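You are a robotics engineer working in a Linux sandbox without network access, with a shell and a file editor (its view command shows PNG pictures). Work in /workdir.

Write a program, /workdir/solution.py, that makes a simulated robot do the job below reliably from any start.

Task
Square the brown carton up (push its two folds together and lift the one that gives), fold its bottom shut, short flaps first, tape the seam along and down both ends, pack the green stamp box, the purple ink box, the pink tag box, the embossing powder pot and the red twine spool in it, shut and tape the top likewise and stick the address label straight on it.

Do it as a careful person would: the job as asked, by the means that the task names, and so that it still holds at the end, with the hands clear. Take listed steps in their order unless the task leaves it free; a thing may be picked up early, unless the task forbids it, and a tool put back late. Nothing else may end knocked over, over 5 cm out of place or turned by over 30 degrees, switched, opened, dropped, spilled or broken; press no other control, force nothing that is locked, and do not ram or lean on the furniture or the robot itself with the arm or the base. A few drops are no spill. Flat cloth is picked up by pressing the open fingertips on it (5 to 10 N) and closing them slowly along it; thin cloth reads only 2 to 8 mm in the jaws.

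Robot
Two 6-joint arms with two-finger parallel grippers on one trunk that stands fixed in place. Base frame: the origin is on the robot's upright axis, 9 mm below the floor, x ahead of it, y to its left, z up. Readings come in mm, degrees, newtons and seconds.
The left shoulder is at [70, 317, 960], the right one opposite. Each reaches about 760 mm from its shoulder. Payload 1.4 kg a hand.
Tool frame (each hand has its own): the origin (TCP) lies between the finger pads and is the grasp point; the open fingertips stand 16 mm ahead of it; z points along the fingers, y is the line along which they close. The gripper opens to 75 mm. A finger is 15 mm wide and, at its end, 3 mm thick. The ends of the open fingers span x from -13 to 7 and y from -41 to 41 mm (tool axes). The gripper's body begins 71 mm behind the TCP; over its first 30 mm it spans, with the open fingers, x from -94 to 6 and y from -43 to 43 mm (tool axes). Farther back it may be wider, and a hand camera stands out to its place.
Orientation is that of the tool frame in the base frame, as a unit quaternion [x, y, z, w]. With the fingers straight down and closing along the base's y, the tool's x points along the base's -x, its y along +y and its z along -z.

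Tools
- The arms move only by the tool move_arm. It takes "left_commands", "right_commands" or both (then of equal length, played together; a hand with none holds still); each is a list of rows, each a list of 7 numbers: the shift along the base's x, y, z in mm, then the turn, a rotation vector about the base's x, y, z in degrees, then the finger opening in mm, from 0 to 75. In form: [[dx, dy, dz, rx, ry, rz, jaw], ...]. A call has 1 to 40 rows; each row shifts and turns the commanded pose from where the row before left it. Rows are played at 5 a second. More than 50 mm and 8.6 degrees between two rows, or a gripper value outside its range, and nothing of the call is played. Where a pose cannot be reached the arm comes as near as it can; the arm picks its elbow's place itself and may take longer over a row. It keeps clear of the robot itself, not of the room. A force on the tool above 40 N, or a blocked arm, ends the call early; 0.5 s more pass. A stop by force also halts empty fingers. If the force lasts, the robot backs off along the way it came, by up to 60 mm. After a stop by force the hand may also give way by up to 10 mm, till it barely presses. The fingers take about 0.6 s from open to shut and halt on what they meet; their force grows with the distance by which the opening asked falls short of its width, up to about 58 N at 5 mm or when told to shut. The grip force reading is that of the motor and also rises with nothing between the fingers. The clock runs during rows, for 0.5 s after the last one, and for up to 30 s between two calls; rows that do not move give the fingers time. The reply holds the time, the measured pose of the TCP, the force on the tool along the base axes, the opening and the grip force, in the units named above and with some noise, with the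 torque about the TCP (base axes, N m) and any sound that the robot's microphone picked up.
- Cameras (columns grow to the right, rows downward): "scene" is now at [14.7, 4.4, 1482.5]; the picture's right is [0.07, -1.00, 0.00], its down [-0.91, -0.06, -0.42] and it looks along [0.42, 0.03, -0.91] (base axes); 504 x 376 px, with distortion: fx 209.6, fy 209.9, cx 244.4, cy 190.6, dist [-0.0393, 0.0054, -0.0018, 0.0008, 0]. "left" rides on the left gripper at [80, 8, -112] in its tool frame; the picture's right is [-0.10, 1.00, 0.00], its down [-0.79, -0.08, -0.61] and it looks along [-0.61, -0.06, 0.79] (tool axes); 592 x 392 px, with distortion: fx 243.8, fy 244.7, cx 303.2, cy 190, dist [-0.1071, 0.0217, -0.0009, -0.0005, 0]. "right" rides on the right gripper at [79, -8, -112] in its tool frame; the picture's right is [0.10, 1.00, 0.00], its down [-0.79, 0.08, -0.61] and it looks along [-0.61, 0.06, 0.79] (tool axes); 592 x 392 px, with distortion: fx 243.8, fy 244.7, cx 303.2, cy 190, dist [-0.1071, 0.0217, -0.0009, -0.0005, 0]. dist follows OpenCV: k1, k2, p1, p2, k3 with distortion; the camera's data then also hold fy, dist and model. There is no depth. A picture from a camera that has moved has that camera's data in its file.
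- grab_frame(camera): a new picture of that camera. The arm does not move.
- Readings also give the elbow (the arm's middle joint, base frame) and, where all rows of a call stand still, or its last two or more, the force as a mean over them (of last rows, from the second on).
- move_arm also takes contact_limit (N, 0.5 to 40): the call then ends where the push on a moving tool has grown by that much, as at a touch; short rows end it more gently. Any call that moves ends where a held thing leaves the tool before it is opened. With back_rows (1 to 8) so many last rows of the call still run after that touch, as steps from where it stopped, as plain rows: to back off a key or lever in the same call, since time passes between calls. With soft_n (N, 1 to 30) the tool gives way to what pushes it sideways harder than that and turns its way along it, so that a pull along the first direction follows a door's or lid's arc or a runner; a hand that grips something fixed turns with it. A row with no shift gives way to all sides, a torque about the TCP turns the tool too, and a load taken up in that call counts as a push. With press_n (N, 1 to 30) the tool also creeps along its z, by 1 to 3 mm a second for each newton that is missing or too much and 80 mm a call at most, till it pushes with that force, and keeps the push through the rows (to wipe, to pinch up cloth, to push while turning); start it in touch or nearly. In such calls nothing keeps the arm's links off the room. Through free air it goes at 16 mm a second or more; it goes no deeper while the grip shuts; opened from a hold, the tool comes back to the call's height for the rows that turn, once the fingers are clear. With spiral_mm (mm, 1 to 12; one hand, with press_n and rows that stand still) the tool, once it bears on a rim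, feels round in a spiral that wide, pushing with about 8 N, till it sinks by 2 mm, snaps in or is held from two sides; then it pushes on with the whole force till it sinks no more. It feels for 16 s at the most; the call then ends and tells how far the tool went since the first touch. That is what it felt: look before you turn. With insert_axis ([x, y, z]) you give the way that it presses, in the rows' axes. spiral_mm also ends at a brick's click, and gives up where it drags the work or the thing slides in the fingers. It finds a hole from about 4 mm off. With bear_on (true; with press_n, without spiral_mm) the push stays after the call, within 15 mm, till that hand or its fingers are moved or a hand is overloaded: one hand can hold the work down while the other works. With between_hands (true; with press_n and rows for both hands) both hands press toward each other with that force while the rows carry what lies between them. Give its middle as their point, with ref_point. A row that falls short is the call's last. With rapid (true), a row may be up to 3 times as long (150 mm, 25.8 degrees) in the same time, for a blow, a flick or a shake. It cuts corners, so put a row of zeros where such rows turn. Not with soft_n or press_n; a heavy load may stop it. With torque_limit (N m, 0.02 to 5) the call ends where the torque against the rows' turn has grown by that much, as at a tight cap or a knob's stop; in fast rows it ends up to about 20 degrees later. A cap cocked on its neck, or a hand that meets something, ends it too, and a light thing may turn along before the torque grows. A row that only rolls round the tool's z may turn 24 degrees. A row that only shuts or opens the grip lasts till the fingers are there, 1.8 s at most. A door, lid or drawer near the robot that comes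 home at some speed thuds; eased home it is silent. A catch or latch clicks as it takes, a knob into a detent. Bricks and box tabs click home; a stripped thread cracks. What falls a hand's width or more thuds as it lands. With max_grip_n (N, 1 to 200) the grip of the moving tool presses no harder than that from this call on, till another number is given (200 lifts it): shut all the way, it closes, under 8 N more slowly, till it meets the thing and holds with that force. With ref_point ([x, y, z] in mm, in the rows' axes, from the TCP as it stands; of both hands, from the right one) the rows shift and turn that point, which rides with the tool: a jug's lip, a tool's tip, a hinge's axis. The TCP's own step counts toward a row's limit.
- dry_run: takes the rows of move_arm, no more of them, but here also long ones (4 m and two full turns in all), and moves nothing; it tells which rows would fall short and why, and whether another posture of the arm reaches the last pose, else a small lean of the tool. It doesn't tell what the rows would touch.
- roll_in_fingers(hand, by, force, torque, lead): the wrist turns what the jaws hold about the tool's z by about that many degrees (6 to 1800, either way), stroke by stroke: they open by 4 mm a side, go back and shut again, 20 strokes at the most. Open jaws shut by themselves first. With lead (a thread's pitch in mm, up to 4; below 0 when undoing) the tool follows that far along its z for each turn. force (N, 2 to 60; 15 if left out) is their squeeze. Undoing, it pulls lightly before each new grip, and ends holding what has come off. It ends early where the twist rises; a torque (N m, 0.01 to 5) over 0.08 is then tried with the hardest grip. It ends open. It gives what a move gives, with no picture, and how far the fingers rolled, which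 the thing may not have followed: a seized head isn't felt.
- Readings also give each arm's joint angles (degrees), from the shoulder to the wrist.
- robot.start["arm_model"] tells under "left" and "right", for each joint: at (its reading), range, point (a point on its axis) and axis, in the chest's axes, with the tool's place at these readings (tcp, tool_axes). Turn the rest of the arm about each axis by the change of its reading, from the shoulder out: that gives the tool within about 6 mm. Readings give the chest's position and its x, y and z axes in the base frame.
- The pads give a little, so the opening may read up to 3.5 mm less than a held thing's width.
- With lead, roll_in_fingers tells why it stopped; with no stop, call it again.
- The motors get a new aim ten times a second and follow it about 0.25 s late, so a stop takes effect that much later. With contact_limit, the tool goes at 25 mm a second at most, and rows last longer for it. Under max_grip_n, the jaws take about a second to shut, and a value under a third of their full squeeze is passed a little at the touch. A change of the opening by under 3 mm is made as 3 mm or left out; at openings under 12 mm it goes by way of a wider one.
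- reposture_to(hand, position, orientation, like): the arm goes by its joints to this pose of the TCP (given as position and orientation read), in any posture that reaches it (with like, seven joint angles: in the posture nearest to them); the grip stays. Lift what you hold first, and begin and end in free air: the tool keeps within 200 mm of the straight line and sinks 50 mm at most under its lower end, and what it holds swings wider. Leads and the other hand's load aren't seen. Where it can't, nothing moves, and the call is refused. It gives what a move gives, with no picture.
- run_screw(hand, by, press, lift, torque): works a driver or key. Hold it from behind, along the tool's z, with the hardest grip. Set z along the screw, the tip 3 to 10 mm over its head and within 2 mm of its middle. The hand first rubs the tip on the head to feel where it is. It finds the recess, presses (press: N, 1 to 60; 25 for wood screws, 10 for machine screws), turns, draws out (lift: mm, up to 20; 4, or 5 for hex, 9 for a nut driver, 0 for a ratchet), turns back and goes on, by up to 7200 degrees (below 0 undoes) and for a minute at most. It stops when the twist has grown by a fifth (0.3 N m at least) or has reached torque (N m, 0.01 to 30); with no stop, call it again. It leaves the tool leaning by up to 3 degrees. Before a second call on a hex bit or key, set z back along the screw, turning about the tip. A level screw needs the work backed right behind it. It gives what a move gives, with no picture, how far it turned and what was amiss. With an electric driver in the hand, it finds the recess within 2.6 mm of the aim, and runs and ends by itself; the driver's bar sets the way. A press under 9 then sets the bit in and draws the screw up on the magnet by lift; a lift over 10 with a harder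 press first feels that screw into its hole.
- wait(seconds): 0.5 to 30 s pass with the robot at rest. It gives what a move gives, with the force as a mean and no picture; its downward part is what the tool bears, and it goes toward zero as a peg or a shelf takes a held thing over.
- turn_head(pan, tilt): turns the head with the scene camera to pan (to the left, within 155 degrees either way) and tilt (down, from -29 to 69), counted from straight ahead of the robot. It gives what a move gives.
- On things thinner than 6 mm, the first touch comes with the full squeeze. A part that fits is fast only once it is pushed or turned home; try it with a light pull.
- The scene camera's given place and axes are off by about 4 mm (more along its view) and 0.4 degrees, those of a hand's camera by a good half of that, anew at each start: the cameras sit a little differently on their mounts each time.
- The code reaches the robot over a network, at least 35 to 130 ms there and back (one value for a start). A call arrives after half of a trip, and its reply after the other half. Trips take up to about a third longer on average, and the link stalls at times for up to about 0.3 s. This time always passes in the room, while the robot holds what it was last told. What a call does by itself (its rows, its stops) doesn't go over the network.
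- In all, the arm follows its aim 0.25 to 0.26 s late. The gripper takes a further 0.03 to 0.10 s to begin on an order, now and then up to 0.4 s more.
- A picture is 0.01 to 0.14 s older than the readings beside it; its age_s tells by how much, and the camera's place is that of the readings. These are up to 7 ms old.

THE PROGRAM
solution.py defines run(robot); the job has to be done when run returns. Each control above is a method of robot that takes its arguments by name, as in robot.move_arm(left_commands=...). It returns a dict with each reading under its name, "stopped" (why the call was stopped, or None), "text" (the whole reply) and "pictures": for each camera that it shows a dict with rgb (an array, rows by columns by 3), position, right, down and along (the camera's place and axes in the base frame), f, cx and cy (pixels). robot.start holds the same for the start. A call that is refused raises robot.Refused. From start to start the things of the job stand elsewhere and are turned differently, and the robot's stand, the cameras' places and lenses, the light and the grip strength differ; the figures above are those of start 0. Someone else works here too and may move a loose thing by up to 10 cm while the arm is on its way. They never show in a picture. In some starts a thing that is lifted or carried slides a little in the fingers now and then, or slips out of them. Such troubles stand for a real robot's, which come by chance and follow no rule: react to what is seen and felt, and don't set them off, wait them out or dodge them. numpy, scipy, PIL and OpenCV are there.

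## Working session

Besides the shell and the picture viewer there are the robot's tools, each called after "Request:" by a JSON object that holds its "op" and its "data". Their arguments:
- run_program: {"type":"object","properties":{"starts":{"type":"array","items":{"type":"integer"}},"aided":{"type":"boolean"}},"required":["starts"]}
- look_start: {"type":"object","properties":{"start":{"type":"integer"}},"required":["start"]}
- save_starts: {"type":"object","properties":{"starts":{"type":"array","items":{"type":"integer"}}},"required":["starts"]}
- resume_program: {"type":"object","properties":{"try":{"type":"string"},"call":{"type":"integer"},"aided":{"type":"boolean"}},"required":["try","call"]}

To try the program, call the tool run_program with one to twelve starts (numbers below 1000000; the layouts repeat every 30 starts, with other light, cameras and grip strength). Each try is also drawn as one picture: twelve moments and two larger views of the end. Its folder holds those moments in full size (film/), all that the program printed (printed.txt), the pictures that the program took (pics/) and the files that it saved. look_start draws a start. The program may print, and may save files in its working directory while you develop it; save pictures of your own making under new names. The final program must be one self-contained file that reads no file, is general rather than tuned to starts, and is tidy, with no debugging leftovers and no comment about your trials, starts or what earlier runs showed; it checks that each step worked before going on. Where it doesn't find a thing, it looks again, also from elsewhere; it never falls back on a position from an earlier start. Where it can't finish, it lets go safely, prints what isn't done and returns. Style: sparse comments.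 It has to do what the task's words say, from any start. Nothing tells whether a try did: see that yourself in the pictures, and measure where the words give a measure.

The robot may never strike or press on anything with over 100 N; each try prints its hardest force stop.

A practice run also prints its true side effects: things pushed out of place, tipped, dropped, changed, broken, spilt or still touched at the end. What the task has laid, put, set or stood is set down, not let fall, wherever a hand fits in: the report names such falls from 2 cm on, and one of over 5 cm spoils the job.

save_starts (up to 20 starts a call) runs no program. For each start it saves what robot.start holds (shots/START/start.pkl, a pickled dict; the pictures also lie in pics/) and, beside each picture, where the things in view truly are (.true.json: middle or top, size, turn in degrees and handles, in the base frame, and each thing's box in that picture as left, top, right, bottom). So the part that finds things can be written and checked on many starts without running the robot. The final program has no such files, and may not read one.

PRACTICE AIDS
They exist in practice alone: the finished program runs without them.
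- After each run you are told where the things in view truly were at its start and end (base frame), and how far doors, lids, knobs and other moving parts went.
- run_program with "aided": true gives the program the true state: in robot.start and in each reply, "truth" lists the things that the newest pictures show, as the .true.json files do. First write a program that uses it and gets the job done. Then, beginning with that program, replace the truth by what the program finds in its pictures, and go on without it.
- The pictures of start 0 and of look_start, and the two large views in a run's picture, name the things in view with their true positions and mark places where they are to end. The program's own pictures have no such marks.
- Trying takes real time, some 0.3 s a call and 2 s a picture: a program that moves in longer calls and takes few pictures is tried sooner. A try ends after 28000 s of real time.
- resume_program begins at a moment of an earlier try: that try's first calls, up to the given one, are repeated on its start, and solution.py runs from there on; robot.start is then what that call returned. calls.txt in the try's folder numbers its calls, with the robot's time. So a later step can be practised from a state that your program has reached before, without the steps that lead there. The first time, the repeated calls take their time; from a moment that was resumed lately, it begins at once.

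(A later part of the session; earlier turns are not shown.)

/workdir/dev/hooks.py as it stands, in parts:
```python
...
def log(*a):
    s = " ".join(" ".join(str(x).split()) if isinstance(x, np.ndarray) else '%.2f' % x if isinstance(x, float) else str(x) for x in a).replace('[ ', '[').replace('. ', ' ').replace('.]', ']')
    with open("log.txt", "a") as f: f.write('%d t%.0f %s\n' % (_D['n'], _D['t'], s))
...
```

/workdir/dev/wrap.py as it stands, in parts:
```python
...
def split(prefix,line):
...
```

Request:
{"op": "run_program", "data": {"starts": [159,160,161,162,163,164,165,166,167,168,169,170], "aided": true}}

```text
start 159: the program ran to its end; ended at 1064 s after 572 calls; force stops 0; side effects: none; picture: runs/094_start159/film.png
truly, at the start (base frame, mm): brown carton middle [471.0, 28.0, 735.0], turned -91.0 degrees; green stamp box middle [448.0, 426.0, 755.0], turned -21.0 degrees; brown carton inside top [426.0, 29.0, 812.0], turned -91.0 degrees; purple ink box middle [417.0, 343.0, 753.0], turned -21.0 degrees; pink tag box middle [385.0, 259.0, 751.0], turned -21.0 degrees; embossing powder pot middle [510.0, 358.0, 759.0], turned -21.0 degrees; red twine spool middle [477.0, 269.0, 760.0], turned -21.0 degrees; address label middle [432.0, -469.0, 809.0], turned -102.0 degrees; brown carton back bottom flap middle [379.0, -120.0, 745.0], turned to 0.0 degrees (shut 90.0, open 0.0); brown carton front bottom flap middle [382.0, 30.0, 735.0], turned to 0.0 degrees (shut 90.0, open 0.0); brown carton left bottom flap middle [386.0, 60.0, 742.0], turned to 0.0 degrees (shut 90.0, open 0.0); brown carton back wall middle [468.0, -121.0, 745.0], turned to 178.0 degrees (shut 90.0, open 0.0); brown carton left wall middle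 [471.0, 59.0, 742.0], turned to 2.0 degrees (shut 90.0, open 0.0); red tape gun middle [393.0, -287.0, 763.0], turned -11.0 degrees; order goods board middle [449.0, 327.0, 739.0], turned -21.0 degrees; brown carton back top flap middle [556.0, -123.0, 745.0], turned to 0.0 degrees (shut 90.0, open 0.0)
truly, at the end (base frame, mm): brown carton middle [520.0, -62.0, 786.0], turned -150.0 degrees; address label middle [496.0, -26.0, 839.0], turned -61.0 degrees
truly, parts that move: brown carton back bottom flap turns from 90 (shut) to 0 (open) degrees: 0 at the start, -1.5 to 90.5 on the way, 89.9 at the end; brown carton front bottom flap turns from 90 (shut) to 0 (open) degrees: 0 at the start, -1.4 to 90.3 on the way, 89.9 at the end; brown carton left bottom flap turns from 90 (shut) to 0 (open) degrees: 0 at the start, 0 to 98 on the way, 89.7 at the end; brown carton back wall turns from 90 (shut) to 0 (open) degrees: 178 at the start, 45 to 178 on the way, 90.2 at the end; brown carton left wall turns from 90 (shut) to 0 (open) degrees: 2 at the start, 2 to 135 on the way, 89.8 at the end; brown carton back top flap turns from 90 (shut) to 0 (open) degrees: 0 at the start, -1.2 to 90.8 on the way, 89.8 at the end; brown carton left top flap turns from 90 (shut) to 0 (open) degrees: 0 at the start, -94.4 to 98 on the way, 89.7 at the end; brown carton front top flap turns from 90 (shut) to 0 (open) degrees: 0 at the start, -0.1 to 90.3 on the way, 89.8 at the end
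reached 10 572 1063.4

start 160: the program ran to its end; ended at 1149 s after 621 calls; force stops 0; side effects: none; picture: runs/094_start160/film.png
truly, at the start (base frame, mm): brown carton middle [480.0, 193.0, 749.0], turned -84.0 degrees; green stamp box middle [481.0, 388.0, 768.0], turned 139.0 degrees; brown carton inside top [435.0, 189.0, 826.0], turned -84.0 degrees; purple ink box middle [538.0, 455.0, 766.0], turned 139.0 degrees; pink tag box middle [597.0, 523.0, 764.0], turned 139.0 degrees; embossing powder pot middle [446.0, 474.0, 772.0], turned 139.0 degrees; red twine spool middle [508.0, 545.0, 773.0], turned 139.0 degrees; address label middle [510.0, -332.0, 823.0], turned -94.0 degrees; brown carton back bottom flap middle [406.0, 36.0, 758.0], turned to 0.0 degrees (shut 90.0, open 0.0); brown carton front bottom flap middle [391.0, 185.0, 749.0], turned to 0.0 degrees (shut 90.0, open 0.0); brown carton back wall middle [494.0, 44.0, 758.0], turned to 178.0 degrees (shut 90.0, open 0.0); brown carton left bottom flap middle [392.0, 215.0, 756.0], turned to 0.0 degrees (shut 90.0, open 0.0); red tape gun middle [470.0, -142.0, 776.0], turned -10.0 degrees; order goods board middle [514.0, 481.0, 752.0], turned 139.0 degrees; brown carton left wall middle [477.0, 223.0, 756.0], turned to 2.0 degrees (shut 90.0, open 0.0); brown carton back top flap middle [583.0, 53.0, 758.0], turned to 0.0 degrees (shut 90.0, open 0.0)
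truly, at the end (base frame, mm): brown carton middle [502.0, 2.0, 800.0], turned -146.0 degrees; address label middle [480.0, 38.0, 853.0], turned -55.0 degrees
truly, parts that move: brown carton back bottom flap turns from 90 (shut) to 0 (open) degrees: 0 at the start, -1.6 to 90.5 on the way, 89.9 at the end; brown carton front bottom flap turns from 90 (shut) to 0 (open) degrees: 0 at the start, -1.4 to 90.3 on the way, 90 at the end; brown carton back wall turns from 90 (shut) to 0 (open) degrees: 178 at the start, 45 to 178 on the way, 90.3 at the end; brown carton left bottom flap turns from 90 (shut) to 0 (open) degrees: 0 at the start, 0 to 98.5 on the way, 89.7 at the end; brown carton left wall turns from 90 (shut) to 0 (open) degrees: 2 at the start, 2 to 111.1 on the way, 89.7 at the end; brown carton back top flap turns from 90 (shut) to 0 (open) degrees: 0 at the start, -1 to 91 on the way, 89.9 at the end; brown carton left top flap turns from 90 (shut) to 0 (open) degrees: 0 at the start, -97.4 to 99.8 on the way, 89.7 at the end; brown carton front top flap turns from 90 (shut) to 0 (open) degrees: 0 at the start, -0.3 to 90.3 on the way, 89.8 at the end
reached 10 621 1148.9

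start 161: the program ran to its end; ended at 1100 s after 583 calls; force stops 0; side effects: none; picture: runs/094_start161/film.png
truly, at the start (base frame, mm): brown carton middle [447.0, 50.0, 740.0], turned -77.0 degrees; green stamp box middle [427.0, 452.0, 759.0], turned -23.0 degrees; brown carton inside top [404.0, 39.0, 816.0], turned -77.0 degrees; purple ink box middle [393.0, 371.0, 757.0], turned -23.0 degrees; pink tag box middle [358.0, 288.0, 755.0], turned -23.0 degrees; embossing powder pot middle [486.0, 382.0, 763.0], turned -23.0 degrees; red twine spool middle [449.0, 294.0, 764.0], turned -23.0 degrees; address label middle [561.0, -459.0, 813.0], turned -71.0 degrees; brown carton front bottom flap middle [361.0, 29.0, 740.0], turned to 0.0 degrees (shut 90.0, open 0.0); brown carton left bottom flap middle [358.0, 59.0, 746.0], turned to 0.0 degrees (shut 90.0, open 0.0); brown carton back bottom flap middle [396.0, -117.0, 749.0], turned to 0.0 degrees (shut 90.0, open 0.0); brown carton left wall middle [440.0, 79.0, 746.0], turned to 2.0 degrees (shut 90.0, open 0.0); brown carton back wall middle [482.0, -96.0, 749.0], turned to 178.0 degrees (shut 90.0, open 0.0); brown carton left top flap middle [523.0, 99.0, 746.0], turned to 0.0 degrees (shut 90.0, open 0.0); brown carton front top flap middle [534.0, 71.0, 740.0], turned to 0.0 degrees (shut 90.0, open 0.0); order goods board middle [424.0, 354.0, 743.0], turned -23.0 degrees
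truly, at the end (base frame, mm): brown carton middle [499.0, -52.0, 790.0], turned -149.0 degrees; address label middle [471.0, -15.0, 844.0], turned -58.0 degrees
truly, parts that move: brown carton front bottom flap turns from 90 (shut) to 0 (open) degrees: 0 at the start, -1.5 to 90.3 on the way, 89.9 at the end; brown carton left bottom flap turns from 90 (shut) to 0 (open) degrees: 0 at the start, 0 to 98 on the way, 89.7 at the end; brown carton back bottom flap turns from 90 (shut) to 0 (open) degrees: 0 at the start, -1.5 to 90.5 on the way, 89.9 at the end; brown carton left wall turns from 90 (shut) to 0 (open) degrees: 2 at the start, 2 to 107.3 on the way, 89.8 at the end; brown carton back wall turns from 90 (shut) to 0 (open) degrees: 178 at the start, 45 to 178 on the way, 90.2 at the end; brown carton left top flap turns from 90 (shut) to 0 (open) degrees: 0 at the start, -93.7 to 99.1 on the way, 89.7 at the end; brown carton front top flap turns from 90 (shut) to 0 (open) degrees: 0 at the start, -0.1 to 90 on the way, 89.8 at the end; brown carton right bottom flap turns from 90 (shut) to 0 (open) degrees: -0 at the start, -0 to 98.8 on the way, 89.7 at the end
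reached 10 583 1099.6

start 162: the program ran to its end; ended at 1137 s after 595 calls; force stops 0; side effects: none; picture: runs/094_start162/film.png
truly, at the start (base frame, mm): green stamp box middle [326.0, 531.0, 758.0], turned 49.0 degrees; brown carton inside top [432.0, 201.0, 815.0], turned -80.0 degrees; purple ink box middle [393.0, 473.0, 756.0], turned 49.0 degrees; pink tag box middle [460.0, 414.0, 754.0], turned 49.0 degrees; embossing powder pot middle [412.0, 565.0, 762.0], turned 49.0 degrees; red twine spool middle [483.0, 503.0, 763.0], turned 49.0 degrees; address label middle [621.0, -284.0, 812.0], turned -74.0 degrees; brown carton back bottom flap middle [414.0, 45.0, 748.0], turned to 0.0 degrees (shut 90.0, open 0.0); brown carton front bottom flap middle [388.0, 193.0, 738.0], turned to 0.0 degrees (shut 90.0, open 0.0); brown carton back wall middle [502.0, 61.0, 748.0], turned to 178.0 degrees (shut 90.0, open 0.0); brown carton left bottom flap middle [387.0, 223.0, 745.0], turned to 0.0 degrees (shut 90.0, open 0.0); brown carton left wall middle [471.0, 238.0, 745.0], turned to 2.0 degrees (shut 90.0, open 0.0); order goods board middle [419.0, 498.0, 742.0], turned 49.0 degrees; brown carton back top flap middle [589.0, 76.0, 748.0], turned to 0.0 degrees (shut 90.0, open 0.0); red tape gun middle [561.0, -108.0, 766.0], turned 16.0 degrees; brown carton left top flap middle [554.0, 253.0, 745.0], turned to 0.0 degrees (shut 90.0, open 0.0)
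truly, at the end (base frame, mm): brown carton middle [506.0, 12.0, 789.0], turned -145.0 degrees; address label middle [480.0, 47.0, 842.0], turned -54.0 degrees
truly, parts that move: brown carton back bottom flap turns from 90 (shut) to 0 (open) degrees: 0 at the start, -1.5 to 90.6 on the way, 89.9 at the end; brown carton front bottom flap turns from 90 (shut) to 0 (open) degrees: 0 at the start, -1.4 to 90.3 on the way, 89.9 at the end; brown carton back wall turns from 90 (shut) to 0 (open) degrees: 178 at the start, 45 to 178 on the way, 90.2 at the end; brown carton left bottom flap turns from 90 (shut) to 0 (open) degrees: 0 at the start, 0 to 99.7 on the way, 89.7 at the end; brown carton left wall turns from 90 (shut) to 0 (open) degrees: 2 at the start, 2 to 109.6 on the way, 89.8 at the end; brown carton back top flap turns from 90 (shut) to 0 (open) degrees: 0 at the start, -1.2 to 90.7 on the way, 89.8 at the end; brown carton left top flap turns from 90 (shut) to 0 (open) degrees: 0 at the start, -96.9 to 96.2 on the way, 89.7 at the end; brown carton right bottom flap turns from 90 (shut) to 0 (open) degrees: -0 at the start, -0 to 100 on the way, 89.7 at the end
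reached 10 595 1135.9

start 163: the program ran to its end; ended at 386 s after 246 calls; force stops 0; side effects: none; picture: runs/094_start163/film.png
truly, at the start (base frame, mm): green stamp box middle [516.0, 579.0, 761.0], turned -13.0 degrees; brown carton inside top [474.0, 161.0, 819.0], turned -77.0 degrees; purple ink box middle [496.0, 493.0, 759.0], turned -13.0 degrees; pink tag box middle [476.0, 406.0, 757.0], turned -13.0 degrees; embossing powder pot middle [586.0, 520.0, 765.0], turned -13.0 degrees; red twine spool middle [565.0, 427.0, 766.0], turned -13.0 degrees; address label middle [623.0, -340.0, 816.0], turned -65.0 degrees; brown carton back bottom flap middle [464.0, 5.0, 751.0], turned to 0.0 degrees (shut 90.0, open 0.0); brown carton right bottom flap middle [474.0, -23.0, 745.0], turned to -0.0 degrees (shut 90.0, open 0.0); brown carton front bottom flap middle [431.0, 151.0, 742.0], turned to 0.0 degrees (shut 90.0, open 0.0); brown carton left bottom flap middle [428.0, 182.0, 749.0], turned to 0.0 degrees (shut 90.0, open 0.0); brown carton back wall middle [550.0, 25.0, 751.0], turned to 178.0 degrees (shut 90.0, open 0.0); brown carton left wall middle [511.0, 200.0, 749.0], turned to 2.0 degrees (shut 90.0, open 0.0); red tape gun middle [584.0, -149.0, 769.0], turned 2.0 degrees; brown carton back top flap middle [637.0, 44.0, 751.0], turned to 0.0 degrees (shut 90.0, open 0.0); brown carton front top flap middle [604.0, 190.0, 742.0], turned to 0.0 degrees (shut 90.0, open 0.0)
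truly, at the end (base frame, mm): brown carton middle [438.0, 103.0, 867.0], turned -148.0 degrees; pink tag box middle [476.0, 406.0, 757.0], turned -13.0 degrees; address label middle [623.0, -340.0, 816.0], turned -65.0 degrees; brown carton right bottom flap middle [420.0, 1.0, 916.0], turned to 86.2 degrees (shut 90.0, open 0.0); brown carton back bottom flap middle [506.0, -6.0, 946.0], turned to 41.2 degrees (shut 90.0, open 0.0); red tape gun middle [589.0, -144.0, 769.0], turned 2.0 degrees; brown carton front bottom flap middle [452.0, 81.0, 945.0], turned to 44.2 degrees (shut 90.0, open 0.0); brown carton back wall middle [519.0, -27.0, 867.0], turned to 90.2 degrees (shut 90.0, open 0.0); brown carton right wall middle [388.0, -19.0, 867.0], turned to 89.8 degrees (shut 90.0, open 0.0); brown carton back top flap middle [519.0, -27.0, 778.0], turned to 0.7 degrees (shut 90.0, open 0.0); brown carton left bottom flap middle [537.0, 74.0, 916.0], turned to 86.5 degrees (shut 90.0, open 0.0); label feeder middle [647.0, -329.0, 778.0], turned -65.0 degrees; brown carton right top flap middle [388.0, -19.0, 782.0], turned to -0.0 degrees (shut 90.0, open 0.0); brown carton left wall middle [569.0, 94.0, 867.0], turned to 89.8 degrees (shut 90.0, open 0.0); brown carton front top flap middle [438.0, 103.0, 778.0], turned to 0.4 degrees (shut 90.0, open 0.0); brown carton left top flap middle [569.0, 94.0, 782.0], turned to 0.0 degrees (shut 90.0, open 0.0)
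truly, parts that move: brown carton back bottom flap turns from 90 (shut) to 0 (open) degrees: 0 at the start, 0 to 90.6 on the way, 41.2 at the end; brown carton right bottom flap turns from 90 (shut) to 0 (open) degrees: -0 at the start, -0 to 100.6 on the way, 86.2 at the end; brown carton front bottom flap turns from 90 (shut) to 0 (open) degrees: 0 at the start, -0.3 to 90.3 on the way, 44.2 at the end; brown carton left bottom flap turns from 90 (shut) to 0 (open) degrees: 0 at the start, 0 to 100 on the way, 86.5 at the end; brown carton back wall turns from 90 (shut) to 0 (open) degrees: 178 at the start, 45 to 178 on the way, 90.2 at the end; brown carton left wall turns from 90 (shut) to 0 (open) degrees: 2 at the start, 2 to 111.8 on the way, 89.8 at the end; brown carton back top flap turns from 90 (shut) to 0 (open) degrees: 0 at the start, -0.1 to 0.8 on the way, 0.7 at the end; brown carton front top flap turns from 90 (shut) to 0 (open) degrees: 0 at the start, 0 to 1.6 on the way, 0.4 at the end
FAILED 4 246 Failed('the tape gun has moved in the fingers')

start 164: the program ran to its end; ended at 1114 s after 589 calls; force stops 1, the hardest at 40 N; side effects: none; picture: runs/094_start164/film.png
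truly, at the start (base frame, mm): brown carton middle [430.0, 125.0, 737.0], turned -66.0 degrees; green stamp box middle [523.0, 412.0, 757.0], turned -81.0 degrees; brown carton inside top [389.0, 107.0, 814.0], turned -66.0 degrees; purple ink box middle [436.0, 398.0, 755.0], turned -81.0 degrees; pink tag box middle [347.0, 384.0, 753.0], turned -81.0 degrees; embossing powder pot middle [494.0, 324.0, 761.0], turned -81.0 degrees; red twine spool middle [400.0, 309.0, 762.0], turned -81.0 degrees; address label middle [448.0, -401.0, 811.0], turned -80.0 degrees; brown carton front bottom flap middle [349.0, 90.0, 737.0], turned to 0.0 degrees (shut 90.0, open 0.0); brown carton back bottom flap middle [409.0, -48.0, 747.0], turned to 0.0 degrees (shut 90.0, open 0.0); brown carton left bottom flap middle [340.0, 119.0, 744.0], turned to 0.0 degrees (shut 90.0, open 0.0); order goods board middle [438.0, 362.0, 741.0], turned -81.0 degrees; brown carton left wall middle [418.0, 153.0, 744.0], turned to 2.0 degrees (shut 90.0, open 0.0); brown carton back wall middle [490.0, -12.0, 747.0], turned to 178.0 degrees (shut 90.0, open 0.0); brown carton left top flap middle [496.0, 187.0, 744.0], turned to 0.0 degrees (shut 90.0, open 0.0); red tape gun middle [446.0, -212.0, 765.0], turned 9.0 degrees
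truly, at the end (base frame, mm): brown carton middle [513.0, -48.0, 788.0], turned -146.0 degrees; address label middle [488.0, -13.0, 841.0], turned -56.0 degrees
truly, parts that move: brown carton front bottom flap turns from 90 (shut) to 0 (open) degrees: 0 at the start, -1.1 to 90.3 on the way, 89.9 at the end; brown carton back bottom flap turns from 90 (shut) to 0 (open) degrees: 0 at the start, -1.5 to 90.6 on the way, 89.9 at the end; brown carton left bottom flap turns from 90 (shut) to 0 (open) degrees: 0 at the start, 0 to 99.5 on the way, 89.7 at the end; brown carton left wall turns from 90 (shut) to 0 (open) degrees: 2 at the start, 2 to 110.9 on the way, 89.7 at the end; brown carton back wall turns from 90 (shut) to 0 (open) degrees: 178 at the start, 45 to 178 on the way, 90.3 at the end; brown carton left top flap turns from 90 (shut) to 0 (open) degrees: 0 at the start, -92 to 93.4 on the way, 89.7 at the end; brown carton front top flap turns from 90 (shut) to 0 (open) degrees: 0 at the start, 0 to 90.1 on the way, 89.7 at the end; brown carton right bottom flap turns from 90 (shut) to 0 (open) degrees: -0 at the start, -0 to 100.4 on the way, 89.7 at the end
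reached 10 589 1113.7

start 165: the program ran to its end; ended at 1065 s after 572 calls; force stops 0; side effects: none; picture: runs/094_start165/film.png
truly, at the start (base frame, mm): brown carton middle [489.0, 58.0, 739.0], turned -95.0 degrees; green stamp box middle [514.0, 416.0, 758.0], turned -1.0 degrees; brown carton inside top [444.0, 62.0, 816.0], turned -95.0 degrees; purple ink box middle [512.0, 328.0, 756.0], turned -1.0 degrees; pink tag box middle [511.0, 238.0, 754.0], turned -1.0 degrees; embossing powder pot middle [595.0, 373.0, 762.0], turned -1.0 degrees; red twine spool middle [594.0, 278.0, 763.0], turned -1.0 degrees; address label middle [493.0, -458.0, 812.0], turned -85.0 degrees; brown carton back bottom flap middle [386.0, -83.0, 748.0], turned to 0.0 degrees (shut 90.0, open 0.0); brown carton back wall middle [474.0, -92.0, 748.0], turned to 178.0 degrees (shut 90.0, open 0.0); brown carton front bottom flap middle [400.0, 66.0, 739.0], turned to 0.0 degrees (shut 90.0, open 0.0); brown carton left bottom flap middle [407.0, 96.0, 745.0], turned to 0.0 degrees (shut 90.0, open 0.0); brown carton back top flap middle [563.0, -100.0, 748.0], turned to 0.0 degrees (shut 90.0, open 0.0); brown carton left wall middle [492.0, 88.0, 745.0], turned to 2.0 degrees (shut 90.0, open 0.0); red tape gun middle [500.0, -259.0, 766.0], turned -10.0 degrees; brown carton front top flap middle [577.0, 49.0, 739.0], turned to 0.0 degrees (shut 90.0, open 0.0)
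truly, at the end (base frame, mm): brown carton middle [506.0, -65.0, 790.0], turned -150.0 degrees; address label middle [486.0, -26.0, 843.0], turned -60.0 degrees
truly, parts that move: brown carton back bottom flap turns from 90 (shut) to 0 (open) degrees: 0 at the start, -1.5 to 90.6 on the way, 90 at the end; brown carton back wall turns from 90 (shut) to 0 (open) degrees: 178 at the start, 45 to 178 on the way, 90.3 at the end; brown carton front bottom flap turns from 90 (shut) to 0 (open) degrees: 0 at the start, -1 to 90.3 on the way, 90 at the end; brown carton left bottom flap turns from 90 (shut) to 0 (open) degrees: 0 at the start, 0 to 99.7 on the way, 89.7 at the end; brown carton back top flap turns from 90 (shut) to 0 (open) degrees: 0 at the start, -1.2 to 90.7 on the way, 89.6 at the end; brown carton left wall turns from 90 (shut) to 0 (open) degrees: 2 at the start, 2 to 111.1 on the way, 89.7 at the end; brown carton front top flap turns from 90 (shut) to 0 (open) degrees: 0 at the start, 0 to 90.3 on the way, 90.1 at the end; brown carton left top flap turns from 90 (shut) to 0 (open) degrees: 0 at the start, -95.2 to 96.4 on the way, 89.8 at the end
reached 10 572 1064.2

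start 166: the program ran to its end; ended at 1113 s after 586 calls; force stops 0; side effects: none; picture: runs/094_start166/film.png
truly, at the start (base frame, mm): brown carton middle [480.0, -71.0, 747.0], turned -105.0 degrees; green stamp box middle [617.0, 190.0, 766.0], turned -114.0 degrees; brown carton inside top [437.0, -59.0, 824.0], turned -105.0 degrees; purple ink box middle [536.0, 226.0, 764.0], turned -114.0 degrees; pink tag box middle [454.0, 262.0, 762.0], turned -114.0 degrees; embossing powder pot middle [545.0, 132.0, 770.0], turned -114.0 degrees; red twine spool middle [458.0, 170.0, 771.0], turned -114.0 degrees; address label middle [364.0, -576.0, 820.0], turned -117.0 degrees; brown carton back bottom flap middle [357.0, -193.0, 756.0], turned to 0.0 degrees (shut 90.0, open 0.0); brown carton back wall middle [442.0, -216.0, 756.0], turned to 178.0 degrees (shut 90.0, open 0.0); brown carton front bottom flap middle [394.0, -48.0, 747.0], turned to 0.0 degrees (shut 90.0, open 0.0); brown carton left bottom flap middle [406.0, -20.0, 754.0], turned to 0.0 degrees (shut 90.0, open 0.0); brown carton back top flap middle [528.0, -238.0, 756.0], turned to 0.0 degrees (shut 90.0, open 0.0); red tape gun middle [388.0, -388.0, 774.0], turned -3.0 degrees; brown carton left wall middle [488.0, -42.0, 754.0], turned to 2.0 degrees (shut 90.0, open 0.0); brown carton front top flap middle [566.0, -93.0, 747.0], turned to 0.0 degrees (shut 90.0, open 0.0)
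truly, at the end (base frame, mm): brown carton middle [548.0, -123.0, 798.0], turned -150.0 degrees; address label middle [522.0, -86.0, 851.0], turned -60.0 degrees; brown carton right top flap middle [450.0, -91.0, 845.0], turned to 89.7 degrees (shut 90.0, open 0.0)
truly, parts that move: brown carton back bottom flap turns from 90 (shut) to 0 (open) degrees: 0 at the start, -3 to 90.6 on the way, 89.9 at the end; brown carton back wall turns from 90 (shut) to 0 (open) degrees: 178 at the start, 45 to 178 on the way, 90.3 at the end; brown carton front bottom flap turns from 90 (shut) to 0 (open) degrees: 0 at the start, -2.1 to 90.3 on the way, 89.9 at the end; brown carton left bottom flap turns from 90 (shut) to 0 (open) degrees: 0 at the start, 0 to 99.3 on the way, 89.7 at the end; brown carton back top flap turns from 90 (shut) to 0 (open) degrees: 0 at the start, -1.2 to 90.7 on the way, 89.6 at the end; brown carton left wall turns from 90 (shut) to 0 (open) degrees: 2 at the start, 2 to 135 on the way, 89.7 at the end; brown carton front top flap turns from 90 (shut) to 0 (open) degrees: 0 at the start, -0.3 to 90.3 on the way, 90 at the end; brown carton left top flap turns from 90 (shut) to 0 (open) degrees: 0 at the start, -95.1 to 96.2 on the way, 89.7 at the end
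reached 10 586 1112.2

start 167: the program ran to its end; ended at 1099 s after 582 calls; force stops 0; side effects: none; picture: runs/094_start167/film.png
truly, at the start (base frame, mm): brown carton middle [348.0, 182.0, 745.0], turned -102.0 degrees; green stamp box middle [250.0, 568.0, 764.0], turned 8.0 degrees; brown carton inside top [305.0, 191.0, 822.0], turned -102.0 degrees; purple ink box middle [263.0, 481.0, 762.0], turned 8.0 degrees; pink tag box middle [276.0, 392.0, 760.0], turned 8.0 degrees; embossing powder pot middle [337.0, 538.0, 768.0], turned 8.0 degrees; red twine spool middle [351.0, 444.0, 769.0], turned 8.0 degrees; address label middle [467.0, -315.0, 819.0], turned -102.0 degrees; brown carton back wall middle [318.0, 35.0, 754.0], turned to 178.0 degrees (shut 90.0, open 0.0); brown carton back bottom flap middle [231.0, 53.0, 754.0], turned to 0.0 degrees (shut 90.0, open 0.0); order goods board middle [299.0, 482.0, 748.0], turned 8.0 degrees; brown carton back top flap middle [405.0, 17.0, 754.0], turned to 0.0 degrees (shut 90.0, open 0.0); brown carton left bottom flap middle [271.0, 228.0, 752.0], turned to 0.0 degrees (shut 90.0, open 0.0); brown carton front bottom flap middle [261.0, 200.0, 745.0], turned to 0.0 degrees (shut 90.0, open 0.0); brown carton left wall middle [354.0, 211.0, 752.0], turned to 2.0 degrees (shut 90.0, open 0.0); red tape gun middle [409.0, -148.0, 772.0], turned 1.0 degrees
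truly, at the end (base frame, mm): brown carton middle [483.0, 17.0, 796.0], turned -142.0 degrees; address label middle [458.0, 51.0, 849.0], turned -51.0 degrees; brown carton back top flap middle [411.0, 108.0, 847.0], turned to 90.1 degrees (shut 90.0, open 0.0); brown carton right top flap middle [381.0, 35.0, 843.0], turned to 89.8 degrees (shut 90.0, open 0.0)
truly, parts that move: brown carton back wall turns from 90 (shut) to 0 (open) degrees: 178 at the start, 45 to 178 on the way, 90.3 at the end; brown carton back bottom flap turns from 90 (shut) to 0 (open) degrees: 0 at the start, -0.8 to 90.4 on the way, 89.9 at the end; brown carton back top flap turns from 90 (shut) to 0 (open) degrees: 0 at the start, -1.1 to 90.7 on the way, 90.1 at the end; brown carton left bottom flap turns from 90 (shut) to 0 (open) degrees: 0 at the start, 0 to 95.2 on the way, 89.7 at the end; brown carton front bottom flap turns from 90 (shut) to 0 (open) degrees: 0 at the start, -1 to 90.3 on the way, 89.9 at the end; brown carton left wall turns from 90 (shut) to 0 (open) degrees: 2 at the start, 2 to 135 on the way, 89.7 at the end; brown carton left top flap turns from 90 (shut) to 0 (open) degrees: 0 at the start, -95.5 to 96 on the way, 89.8 at the end; brown carton front top flap turns from 90 (shut) to 0 (open) degrees: 0 at the start, -0.1 to 90.3 on the way, 90.1 at the end
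reached 10 582 1098.3

start 168: the program ran to its end; ended at 1177 s after 599 calls; force stops 1, the hardest at 40 N; side effects: none; picture: runs/094_start168/film.png
truly, at the start (base frame, mm): brown carton middle [370.0, -49.0, 744.0], turned -95.0 degrees; green stamp box middle [428.0, 138.0, 763.0], turned 142.0 degrees; brown carton inside top [326.0, -45.0, 820.0], turned -95.0 degrees; purple ink box middle [482.0, 207.0, 761.0], turned 142.0 degrees; pink tag box middle [537.0, 279.0, 759.0], turned 142.0 degrees; embossing powder pot middle [389.0, 221.0, 767.0], turned 142.0 degrees; red twine spool middle [447.0, 296.0, 768.0], turned 142.0 degrees; brown carton back bottom flap middle [270.0, -191.0, 753.0], turned to 0.0 degrees (shut 90.0, open 0.0); brown carton back wall middle [358.0, -198.0, 753.0], turned to 178.0 degrees (shut 90.0, open 0.0); brown carton front bottom flap middle [282.0, -42.0, 744.0], turned to 0.0 degrees (shut 90.0, open 0.0); brown carton left bottom flap middle [288.0, -12.0, 750.0], turned to 0.0 degrees (shut 90.0, open 0.0); brown carton left wall middle [372.0, -19.0, 750.0], turned to 2.0 degrees (shut 90.0, open 0.0); brown carton back top flap middle [447.0, -205.0, 753.0], turned to 0.0 degrees (shut 90.0, open 0.0); brown carton front top flap middle [459.0, -56.0, 744.0], turned to 0.0 degrees (shut 90.0, open 0.0); brown carton left top flap middle [457.0, -25.0, 750.0], turned to 0.0 degrees (shut 90.0, open 0.0); red tape gun middle [314.0, -400.0, 771.0], turned -11.0 degrees
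truly, at the end (base frame, mm): brown carton middle [541.0, -128.0, 795.0], turned -144.0 degrees; address label middle [508.0, -93.0, 848.0], turned -54.0 degrees
truly, parts that move: brown carton back bottom flap turns from 90 (shut) to 0 (open) degrees: 0 at the start, -1.9 to 90.4 on the way, 89.8 at the end; brown carton back wall turns from 90 (shut) to 0 (open) degrees: 178 at the start, 45 to 178 on the way, 90.3 at the end; brown carton front bottom flap turns from 90 (shut) to 0 (open) degrees: 0 at the start, -1.7 to 90.3 on the way, 89.8 at the end; brown carton left bottom flap turns from 90 (shut) to 0 (open) degrees: 0 at the start, 0 to 99 on the way, 89.7 at the end; brown carton left wall turns from 90 (shut) to 0 (open) degrees: 2 at the start, 2 to 135 on the way, 89.7 at the end; brown carton back top flap turns from 90 (shut) to 0 (open) degrees: 0 at the start, -1.2 to 90.6 on the way, 89.6 at the end; brown carton front top flap turns from 90 (shut) to 0 (open) degrees: 0 at the start, -0.2 to 90 on the way, 89.9 at the end; brown carton left top flap turns from 90 (shut) to 0 (open) degrees: 0 at the start, -91.1 to 97.2 on the way, 89.7 at the end
reached 10 599 1175.8

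start 169: the program ran to its end; ended at 292 s after 184 calls; force stops 0; side effects: none; picture: runs/094_start169/film.png
truly, at the start (base frame, mm): brown carton middle [368.0, 172.0, 741.0], turned -106.0 degrees; green stamp box middle [423.0, 560.0, 761.0], turned -3.0 degrees; brown carton inside top [325.0, 184.0, 818.0], turned -106.0 degrees; purple ink box middle [418.0, 472.0, 759.0], turned -3.0 degrees; pink tag box middle [414.0, 382.0, 757.0], turned -3.0 degrees; embossing powder pot middle [502.0, 514.0, 765.0], turned -3.0 degrees; red twine spool middle [498.0, 419.0, 766.0], turned -3.0 degrees; address label middle [396.0, -319.0, 815.0], turned -107.0 degrees; brown carton back bottom flap middle [242.0, 52.0, 750.0], turned to 0.0 degrees (shut 90.0, open 0.0); brown carton back wall middle [328.0, 28.0, 750.0], turned to 178.0 degrees (shut 90.0, open 0.0); brown carton back top flap middle [413.0, 4.0, 750.0], turned to 0.0 degrees (shut 90.0, open 0.0); brown carton front bottom flap middle [283.0, 196.0, 741.0], turned to 0.0 degrees (shut 90.0, open 0.0); brown carton left bottom flap middle [295.0, 224.0, 748.0], turned to 0.0 degrees (shut 90.0, open 0.0); brown carton left wall middle [376.0, 201.0, 748.0], turned to 2.0 degrees (shut 90.0, open 0.0); order goods board middle [454.0, 466.0, 745.0], turned -3.0 degrees; red tape gun middle [431.0, -143.0, 769.0], turned 2.0 degrees
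truly, at the end (base frame, mm): brown carton middle [384.0, 186.0, 741.0], turned -94.0 degrees; green stamp box middle [423.0, 560.0, 761.0], turned -3.0 degrees; brown carton inside top [339.0, 188.0, 818.0], turned -94.0 degrees; purple ink box middle [418.0, 472.0, 759.0], turned -3.0 degrees; pink tag box middle [414.0, 382.0, 757.0], turned -3.0 degrees; embossing powder pot middle [502.0, 514.0, 765.0], turned -3.0 degrees; red twine spool middle [498.0, 419.0, 766.0], turned -3.0 degrees; address label middle [396.0, -319.0, 815.0], turned -107.0 degrees; red tape gun middle [431.0, -144.0, 769.0], turned 1.0 degrees; order goods board middle [454.0, 466.0, 745.0], turned -3.0 degrees; label feeder middle [421.0, -327.0, 777.0], turned -107.0 degrees; brown carton left wall middle [386.0, 216.0, 748.0], turned to 2.0 degrees (shut 90.0, open 0.0); brown carton right wall middle [373.0, 6.0, 744.0], turned to 2.0 degrees (shut 90.0, open 0.0); brown carton left bottom flap middle [301.0, 221.0, 748.0], turned to 0.0 degrees (shut 90.0, open 0.0); brown carton left top flap middle [470.0, 211.0, 748.0], turned to 0.0 degrees (shut 90.0, open 0.0); brown carton right bottom flap middle [288.0, 11.0, 744.0], turned to -0.0 degrees (shut 90.0, open 0.0)
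truly, parts that move: brown carton back bottom flap turns from 90 (shut) to 0 (open) degrees: 0 at the start, 0 to 0 on the way, 0 at the end; brown carton back wall turns from 90 (shut) to 0 (open) degrees: 178 at the start, 178 to 178 on the way, 178 at the end; brown carton back top flap turns from 90 (shut) to 0 (open) degrees: 0 at the start, 0 to 0 on the way, 0 at the end; brown carton front bottom flap turns from 90 (shut) to 0 (open) degrees: 0 at the start, 0 to 0 on the way, 0 at the end; brown carton left bottom flap turns from 90 (shut) to 0 (open) degrees: 0 at the start, 0 to 0 on the way, 0 at the end; brown carton left wall turns from 90 (shut) to 0 (open) degrees: 2 at the start, 2 to 2 on the way, 2 at the end; brown carton left top flap turns from 90 (shut) to 0 (open) degrees: 0 at the start, 0 to 0 on the way, 0 at the end; brown carton front top flap turns from 90 (shut) to 0 (open) degrees: 0 at the start, 0 to 0 on the way, 0 at the end
FAILED 1 184 Failed('the carton does not open')

start 170: the program ran to its end; ended at 1118 s after 578 calls; force stops 0; side effects: none; picture: runs/094_start170/film.png
truly, at the start (base frame, mm): brown carton middle [415.0, 203.0, 740.0], turned -60.0 degrees; green stamp box middle [517.0, 477.0, 759.0], turned -91.0 degrees; brown carton inside top [376.0, 180.0, 816.0], turned -60.0 degrees; purple ink box middle [429.0, 478.0, 757.0], turned -91.0 degrees; pink tag box middle [339.0, 479.0, 755.0], turned -91.0 degrees; embossing powder pot middle [475.0, 396.0, 763.0], turned -91.0 degrees; red twine spool middle [380.0, 397.0, 764.0], turned -91.0 degrees; address label middle [474.0, -327.0, 813.0], turned -70.0 degrees; brown carton back bottom flap middle [414.0, 28.0,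 749.0], turned to 0.0 degrees (shut 90.0, open 0.0); brown carton front bottom flap middle [338.0, 158.0, 740.0], turned to 0.0 degrees (shut 90.0, open 0.0); brown carton left bottom flap middle [326.0, 186.0, 746.0], turned to 0.0 degrees (shut 90.0, open 0.0); brown carton back wall middle [491.0, 73.0, 749.0], turned to 178.0 degrees (shut 90.0, open 0.0); brown carton left wall middle [399.0, 229.0, 746.0], turned to 2.0 degrees (shut 90.0, open 0.0); order goods board middle [425.0, 442.0, 743.0], turned -91.0 degrees; brown carton left top flap middle [473.0, 272.0, 746.0], turned to 0.0 degrees (shut 90.0, open 0.0); brown carton back top flap middle [567.0, 118.0, 749.0], turned to 0.0 degrees (shut 90.0, open 0.0)
truly, at the end (base frame, mm): brown carton middle [503.0, 0.0, 790.0], turned -147.0 degrees; address label middle [473.0, 35.0, 843.0], turned -56.0 degrees; brown carton back top flap middle [439.0, 96.0, 841.0], turned to 89.9 degrees (shut 90.0, open 0.0)
truly, parts that move: brown carton back bottom flap turns from 90 (shut) to 0 (open) degrees: 0 at the start, -1.5 to 90.5 on the way, 89.9 at the end; brown carton front bottom flap turns from 90 (shut) to 0 (open) degrees: 0 at the start, -1.6 to 90.3 on the way, 89.9 at the end; brown carton left bottom flap turns from 90 (shut) to 0 (open) degrees: 0 at the start, 0 to 98.6 on the way, 89.7 at the end; brown carton back wall turns from 90 (shut) to 0 (open) degrees: 178 at the start, 45 to 178 on the way, 90.3 at the end; brown carton left wall turns from 90 (shut) to 0 (open) degrees: 2 at the start, 2 to 108.8 on the way, 89.7 at the end; brown carton left top flap turns from 90 (shut) to 0 (open) degrees: 0 at the start, -96.8 to 96.9 on the way, 89.7 at the end; brown carton back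 top flap turns from 90 (shut) to 0 (open) degrees: 0 at the start, -0.8 to 90.8 on the way, 89.9 at the end; brown carton front top flap turns from 90 (shut) to 0 (open) degrees: 0 at the start, -0.1 to 90.3 on the way, 89.9 at the end
reached 10 578 1117.4
```

```bash
cd /workdir; python3 - <<'EOF'
import glob,numpy as np
M=[]
for f in sorted(glob.glob('runs/094_*/log.txt')):
    m=[(int(l.split()[0]),l.split()[3],*map(float,l.split()[4:6])) for l in open(f) if '  miss ' in l]
    a=np.array([x[2:] for x in m]); print(f[9:17],len(a),np.percentile(a,[50,90,100],axis=0).T.round(1).tolist(),[x for x in m if x[2]>9 or x[3]>2.7][:8])
EOF
grep -v miss runs/094_start163/log.txt | awk '/STEP 4/,0' | cut -c1-150 | sed 's/ t[0-9]* */ /' | head -50
```

```text
start159 137 [[2.4, 4.1, 7.5], [0.4, 0.7, 1.7]] []
start160 145 [[2.4, 4.0, 7.1], [0.4, 0.9, 1.7]] []
start161 139 [[2.2, 4.1, 7.3], [0.3, 0.8, 1.4]] []
start162 144 [[2.3, 3.9, 5.8], [0.4, 0.8, 1.7]] []
start163 72 [[2.2, 4.1, 7.1], [0.3, 0.9, 1.7]] []
start164 141 [[2.5, 3.8, 6.9], [0.3, 0.8, 1.1]] []
start165 137 [[2.3, 4.4, 6.3], [0.3, 0.9, 1.7]] []
start166 139 [[2.3, 4.0, 5.6], [0.4, 0.8, 1.4]] []
start167 139 [[1.8, 3.8, 5.9], [0.4, 0.7, 1.7]] []
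start168 139 [[2.9, 5.6, 7.5], [0.4, 0.7, 1.5]] []
start169 60 [[1.3, 2.2, 3.2], [0.3, 0.4, 0.5]] []
start170 140 [[2.2, 4.8, 6.6], [0.4, 0.8, 1.7]] []
136 STEP 4 tape its bottom
136 place 0.00 [0 0 0 0]
138 fit carton ok 0.68 [474.1 24.1 737.5 92.1 -1 83.6 44.1 85.7 42.7] d [-0.2 -0.9 -0.7 0.1] BB=41 FB=45 LB=87 RB=87
141 clamp [0.9 103 -0.5] [4.4 -106.1 6.4]
143 fit carton ok 0.71 [472.2 33 737.5 47 -0.2 84.2 42.1 86 41.3] d [-2.8 3 -0.9 5 ] BB=41 FB=44 LB=86 RB=86
145 fit carton ok 0.71 [471.6 32.3 737.8 47.5 0.7 84.8 40.9 86 41.2] d [-0.6 -0.7 0.3 0.5] BB=41 FB=44 LB=86 RB=86
148 clamp [-0.8 79.9 -1.3] [-0.2 -79 -0.6]
150 fit carton ok 0.73 [479.2 31.9 737.5 31.9 0.2 85.1 39.7 86.8 41.7] d [4.2 1.9 -1 1.1] [479.0, 38.0, 911.0] -148 BB=41 FB=44 LB=86 RB=86
153 fit tape gun ok 0.60 [492.9 -174.6 767.5 1.7] d [0.5 -1.1 0.4 0.3] [([491.0, -169.0, 769.0], 2.0)]
160 gauge 0.69 [0.9 -0.2 -0.1 0.5 -0.9 0 ]
163 fit carton ok 0.71 [478 32.8 739 31.9 0.2 84.3 40.1 85.8 41.3] d [-1.2 0.9 1.6 0 ] [479.0, 38.0, 911.0] -148 BB=41 FB=44 LB=86 RB=86
165 gauge 0.22 [-0.5 0.2 -0.3 0.1 -0.5 -0.2]
165 laying 0 [492.4 -173.6 767.1] [0 0 1.4] 0
168 gauge 0.69 [-0.2 -0.1 -0.7 0.5 -0.3 -0.2]
174 TROUBLE the tape gun has moved in the fingers
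177 fit tape gun ok 0.60 [494.7 -177.2 767.2 2.9] d [2.4 -3.6 0.1 1.5] [([494.0, -172.0, 769.0], 3.0)]
184 gauge 0.69 [-0.1 -0.4 0.1 0.9 -0.1 -0.4]
187 fit carton ok 0.71 [477.9 33 738.8 31.8 0.2 84.1 40.5 85.7 41.3] d [-0.1 0.2 -0.2 -0.1] BB=41 FB=44 LB=86 RB=86
189 gauge 0.22 [0.9 0.3 0.7 -0 -2.7 -0 ]
189 laying 0 [492.4 -173.6 767.1] [0 0 1.4] 0
192 gauge 0.68 [1 0 -0.2 0.3 -1.2 -0.3]
198 TROUBLE the tape gun has moved in the fingers
201 fit tape gun ok 0.62 [498 -173 767.1 2.2] d [5.6 0.6 -0 0.9] [([497.0, -167.0, 769.0], 3.0)]
208 gauge 0.68 [-0.3 -0.5 1.2 1.3 -0.6 0.1]
211 fit carton ok 0.72 [477.9 32.8 738.5 31.9 0.2 84 40.8 85.7 41 ] d [-0.1 -0.2 -0.3 0.1] BB=41 FB=44 LB=86 RB=86
213 gauge 0.23 [-0.4 0.3 1.4 -1.3 -0.8 0.6]
213 laying 0 [492.4 -173.6 767.1] [0 0 1.4] 0
216 gauge 0.69 [-0.8 -0.1 0.4 0.4 -0.1 -0.2]
222 TROUBLE the tape gun has moved in the fingers
225 fit tape gun ok 0.60 [495.5 -171.2 767.1 1.8] d [3.1 2.3 0 0.4] [([494.0, -165.0, 769.0], 2.0)]
232 gauge 0.69 [1.2 -0.2 -0.5 0.8 -0.8 0.2]
235 fit carton ok 0.72 [477.9 33 738.8 31.9 0.2 84.2 40.5 85.8 41.3] d [0 0.2 0.3 -0 ] BB=41 FB=44 LB=86 RB=86
237 gauge 0.23 [3.3 0.5 -0.4 -0 -2 0.5]
237 laying 0 [492.4 -173.6 767.1] [0 0 1.4] 0
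240 gauge 0.70 [0.2 -0.1 -0.4 0.3 -0 -0.4]
246 TROUBLE the tape gun has moved in the fingers
246 FAILED Traceback (most recent call last):
  File "solution.py", line 1993, in ape_strip
    self.tape_top(first)
    ~~~~~~~~~~~~~^^^^^^^
  File "solution.py", line 1924, in ape_top
    self.check_gun("scene", right)
    ~~~~~~~~~~~~~~^^^^^^^^^^^^^^^^
  File "solution.py", line 1887, in check_gun
    raise Failed("the ape gun has moved in the fingers")
<run_path>.Failed: he tape gun has moved in the fingers
```

```bash
cd /workdir && awk '/ cal /{print} /STEP 1/,0' runs/094_start169/log.txt | cut -c1-150 | sed 's/ t[0-9]* */ /' | head -70
```

```text
59 cal [-0 0.6 -0.3 -0.9 -0.2 0.9] [0.2 -0 0.1 -3.1 -1.7 2.8]
59 STEP 1 square the carton up
60 miss left 0.72 0.26
60 miss right 1.76 0.37
63 fit carton ok 0.67 [350.4 100.1 739.8 -105.7] d [0.1 0.7 0.5 0.2] [325.0, 184.0, 818.0] -106 LW=2
69 fit carton ok 0.69 [373.3 108.9 739.6 -95.6] d [-6.7 0.9 0.3 -1.6] [334.0, 189.0, 818.0] -96 LW=2
70 miss left 1.47 0.41
70 miss right 2.51 0.21
73 fit carton ok 0.69 [372.6 109.1 739.6 -95.7] d [-0.6 0.3 -0 -0 ] [334.0, 189.0, 818.0] -96 LW=2
79 fit carton ok 0.70 [377 109.9 739.7 -94.9] d [-3 1.9 0.4 -0.9] [337.0, 189.0, 818.0] -95 LW=2
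80 miss left 1.18 0.37
80 miss right 1.47 0.30
83 fit carton ok 0.72 [377.1 110.2 739.3 -94.8] d [0.1 0.3 -0.4 0.1] [337.0, 189.0, 818.0] -95 LW=2
87 touch -1.45 4.55 -8.18 3.50 16.40
92 fit carton NO 0.15 [382.3 172.4 739.3 -94.8 3 0 0 0 0 ] d [0 0 0 0] [336.0, 180.0, 818.0] -94 LW=2
92 fit carton NO 0.26 [379.9 144.1 739.3 -94.8 25 0 0 0 0 ] d [0 0 0 0] [336.0, 180.0, 818.0] -94 LW=2
92 fit carton NO 0.32 [377.7 117.9 739.3 -94.8 50 0 0 0 0 ] d [0 0 0 0] [336.0, 180.0, 818.0] -94 LW=2
92 fit carton ok 0.48 [361.6 104.5 740.6 -93.8 76.2 0.6 -0.3 -0.9 4.5] d [-15.1 -1.1 1.3 1 ] [336.0, 180.0, 818.0] -94 LW=2
92 fit carton ok 0.69 [375.3 102.1 740.8 -93.8 87.7 -0.3 0.6 -1.9 -2.4] d [-1 0.9 1.5 1 ] [336.0, 180.0, 818.0] -94 LW=2
93 miss left 0.40 0.24
93 miss right 0.92 0.25
96 fit carton ok 0.68 [378 102.3 739.6 -93.6] d [2.6 0.2 -1.3 0.2] [336.0, 180.0, 818.0] -94 LW=2
102 fit carton ok 0.71 [383.1 109.9 739.6 -93.9] d [3.1 1.9 0.2 0.1] [342.0, 189.0, 818.0] -94 LW=2
103 miss left 1.32 0.35
103 miss right 0.80 0.34
106 fit carton ok 0.70 [382.2 110.6 739.7 -93.8] d [-0.9 0.7 0.1 0.1] [342.0, 189.0, 818.0] -94 LW=2
112 fit carton ok 0.70 [381.2 110.1 739.9 -93.6] d [1.2 2.1 0.6 0.4] [339.0, 188.0, 818.0] -94 LW=2
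113 miss left 0.91 0.12
113 miss right 2.26 0.20
116 fit carton ok 0.72 [381.1 110.4 739.1 -93.6] d [-0.2 0.3 -0.8 -0 ] [339.0, 188.0, 818.0] -94 LW=2
124 fit carton NO 0.16 [386.1 190.2 739.3 -93.6 3 0 0 0 0 ] d [0 0 0 0] [339.0, 188.0, 818.0] -94 LW=2
124 fit carton NO 0.28 [384.3 161.9 739.3 -93.6 25 0 0 0 0 ] d [0 0 0 0] [339.0, 188.0, 818.0] -94 LW=2
124 fit carton NO 0.30 [382.6 135.6 739.3 -93.6 50 0 0 0 0 ] d [0 0 0 0] [339.0, 188.0, 818.0] -94 LW=2
124 fit carton ok 0.51 [371.4 110 741.9 -95.4 80.5 0.1 1.1 -1.4 1.3] d [-10.5 -13.3 2.6 -1.8] [339.0, 188.0, 818.0] -94 LW=2
124 fit carton ok 0.70 [378.7 110.1 741.2 -93.8 87.6 -0.3 0.4 -1.7 -2.1] d [-2.9 -8.7 1.9 -0.2] [339.0, 188.0, 818.0] -94 LW=2
125 miss left 2.04 0.29
125 miss right 2.73 0.30
128 fit carton ok 0.73 [381 110.4 739.2 -93.7] d [2.3 0.2 -2 0.1] [339.0, 188.0, 818.0] -94 LW=2
136 fit carton NO 0.18 [386 188.6 739.3 -93.7 3 0 0 0 0 ] d [0 0 0 0] [339.0, 188.0, 818.0] -94 LW=2
136 fit carton NO 0.29 [384.1 160.3 739.3 -93.7 25 0 0 0 0 ] d [0 0 0 0] [339.0, 188.0, 818.0] -94 LW=2
136 fit carton NO 0.30 [382.5 134.1 739.3 -93.7 50 0 0 0 0 ] d [0 0 0 0] [339.0, 188.0, 818.0] -94 LW=2
136 fit carton ok 0.57 [376.2 111.1 740.8 -94.4 81.3 0.7 0.2 -0.6 5.1] d [-5.5 -10.6 1.5 -0.8] [339.0, 188.0, 818.0] -94 LW=2
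136 fit carton ok 0.70 [378.7 110 741.4 -93.7 87.7 -0.4 0.7 -1.8 -2.1] d [-2.7 -7.3 2.1 -0 ] [339.0, 188.0, 818.0] -94 LW=2
137 miss left 1.14 0.32
137 miss right 0.86 0.34
140 fit carton ok 0.72 [380.8 110.4 739.2 -93.7] d [2.1 0.4 -2.3 -0.1] [339.0, 188.0, 818.0] -94 LW=2
148 fit carton NO 0.17 [385.9 188.2 739.3 -93.7 3 0 0 0 0 ] d [0 0 0 0] [339.0, 188.0, 818.0] -94 LW=2
148 fit carton NO 0.29 [384 159.9 739.3 -93.7 25 0 0 0 0 ] d [0 0 0 0] [339.0, 188.0, 818.0] -94 LW=2
148 fit carton NO 0.29 [382.3 133.6 739.3 -93.7 50 0 0 0 0 ] d [0 0 0 0] [339.0, 188.0, 818.0] -94 LW=2
148 fit carton ok 0.56 [375.5 111.4 740.9 -94.6 82.3 0.7 0.1 -0.4 3.2] d [-6 -9.9 1.6 -0.9] [339.0, 188.0, 818.0] -94 LW=2
148 fit carton ok 0.70 [379 110.2 741.3 -93.6 87.8 -0.5 0.8 -1.9 -1.8] d [-2.2 -6.8 2 0.1] [339.0, 188.0, 818.0] -94 LW=2
149 miss left 2.23 0.11
149 miss right 1.69 0.26
152 fit carton ok 0.72 [380.8 110.6 739.3 -93.7] d [1.8 0.4 -2 -0.1] [339.0, 188.0, 818.0] -94 LW=2
160 fit carton NO 0.17 [386 189.9 739.3 -93.7 3 0 0 0 0 ] d [0 0 0 0] [339.0, 188.0, 818.0] -94 LW=2
160 fit carton NO 0.28 [384.1 161.6 739.3 -93.7 25 0 0 0 0 ] d [0 0 0 0] [339.0, 188.0, 818.0] -94 LW=2
160 fit carton NO 0.29 [382.4 135.4 739.3 -93.7 50 0 0 0 0 ] d [0 0 0 0] [339.0, 188.0, 818.0] -94 LW=2
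160 fit carton ok 0.51 [370.7 110 741.8 -95.4 79.8 0.2 1 -1.8 2 ] d [-10.9 -13.1 2.4 -1.7] [339.0, 188.0, 818.0] -94 LW=2
160 fit carton ok 0.69 [378.8 109.9 741 -93.7 87.7 -0.4 0.3 -1.8 -2.4] d [-2.5 -8.7 1.7 0 ] [339.0, 188.0, 818.0] -94 LW=2
161 miss left 1.32 0.28
161 miss right 1.27 0.35
164 fit carton ok 0.72 [380.9 110.3 739.4 -93.7] d [2 0.4 -1.6 -0 ] [339.0, 188.0, 818.0] -94 LW=2
172 fit carton NO 0.17 [386 189.4 739.3 -93.7 3 0 0 0 0 ] d [0 0 0 0] [339.0, 188.0, 818.0] -94 LW=2
172 fit carton NO 0.29 [384.2 161.1 739.3 -93.7 25 0 0 0 0 ] d [0 0 0 0] [339.0, 188.0, 818.0] -94 LW=2
172 fit carton NO 0.30 [382.5 134.9 739.3 -93.7 50 0 0 0 0 ] d [0 0 0 0] [339.0, 188.0, 818.0] -94 LW=2
172 fit carton ok 0.52 [371.3 110 742.1 -95.4 81 -0.2 0.8 -1.3 0.2] d [-10.3 -12.6 2.8 -1.7] [339.0, 188.0, 818.0] -94 LW=2
172 fit carton ok 0.69 [378.4 110.1 741.3 -93.8 87.8 -0.3 0.8 -1.9 -2.8] d [-3 -8 2 -0.1] [339.0, 188.0, 818.0] -94 LW=2
173 miss left 1.48 0.27
173 miss right 1.56 0.17
176 fit carton ok 0.72 [380.7 110.6 739.3 -93.7] d [2.3 0.4 -2 0.1] [339.0, 188.0, 818.0] -94 LW=2
```

```bash
cd /workdir && ls runs/094_start169/film | head -20; python3 - <<'EOF'
import cv2,numpy as np
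a=cv2.imread('runs/094_start163/g165.jpg'); b=cv2.imread('runs/094_start163/g160.jpg')
cv2.imwrite('v/m.png',np.vstack([a,b]))
EOF
grep -h gauge runs/094_*/log.txt runs/085_*/log.txt | awk '{print $4}' | sort -n | head -40 | tr '\n' ' '
```

```text
00_0s.png
01_22s.png
02_46s.png
03_90s.png
04_107s.png
05_132s.png
06_148s.png
07_174s.png
08_193s.png
09_223s.png
10_262s.png
11_292s.png
0.05 0.22 0.22 0.23 0.23 0.27 0.31 0.39 0.40 0.40 0.42 0.42 0.42 0.42 0.42 0.42 0.43 0.44 0.44 0.46 0.46 0.47 0.47 0.47 0.47 0.47 0.47 0.47 0.47 0.47 0.48 0.48 0.48 0.48 0.48 0.48 0.48 0.49 0.49 0.49 
```

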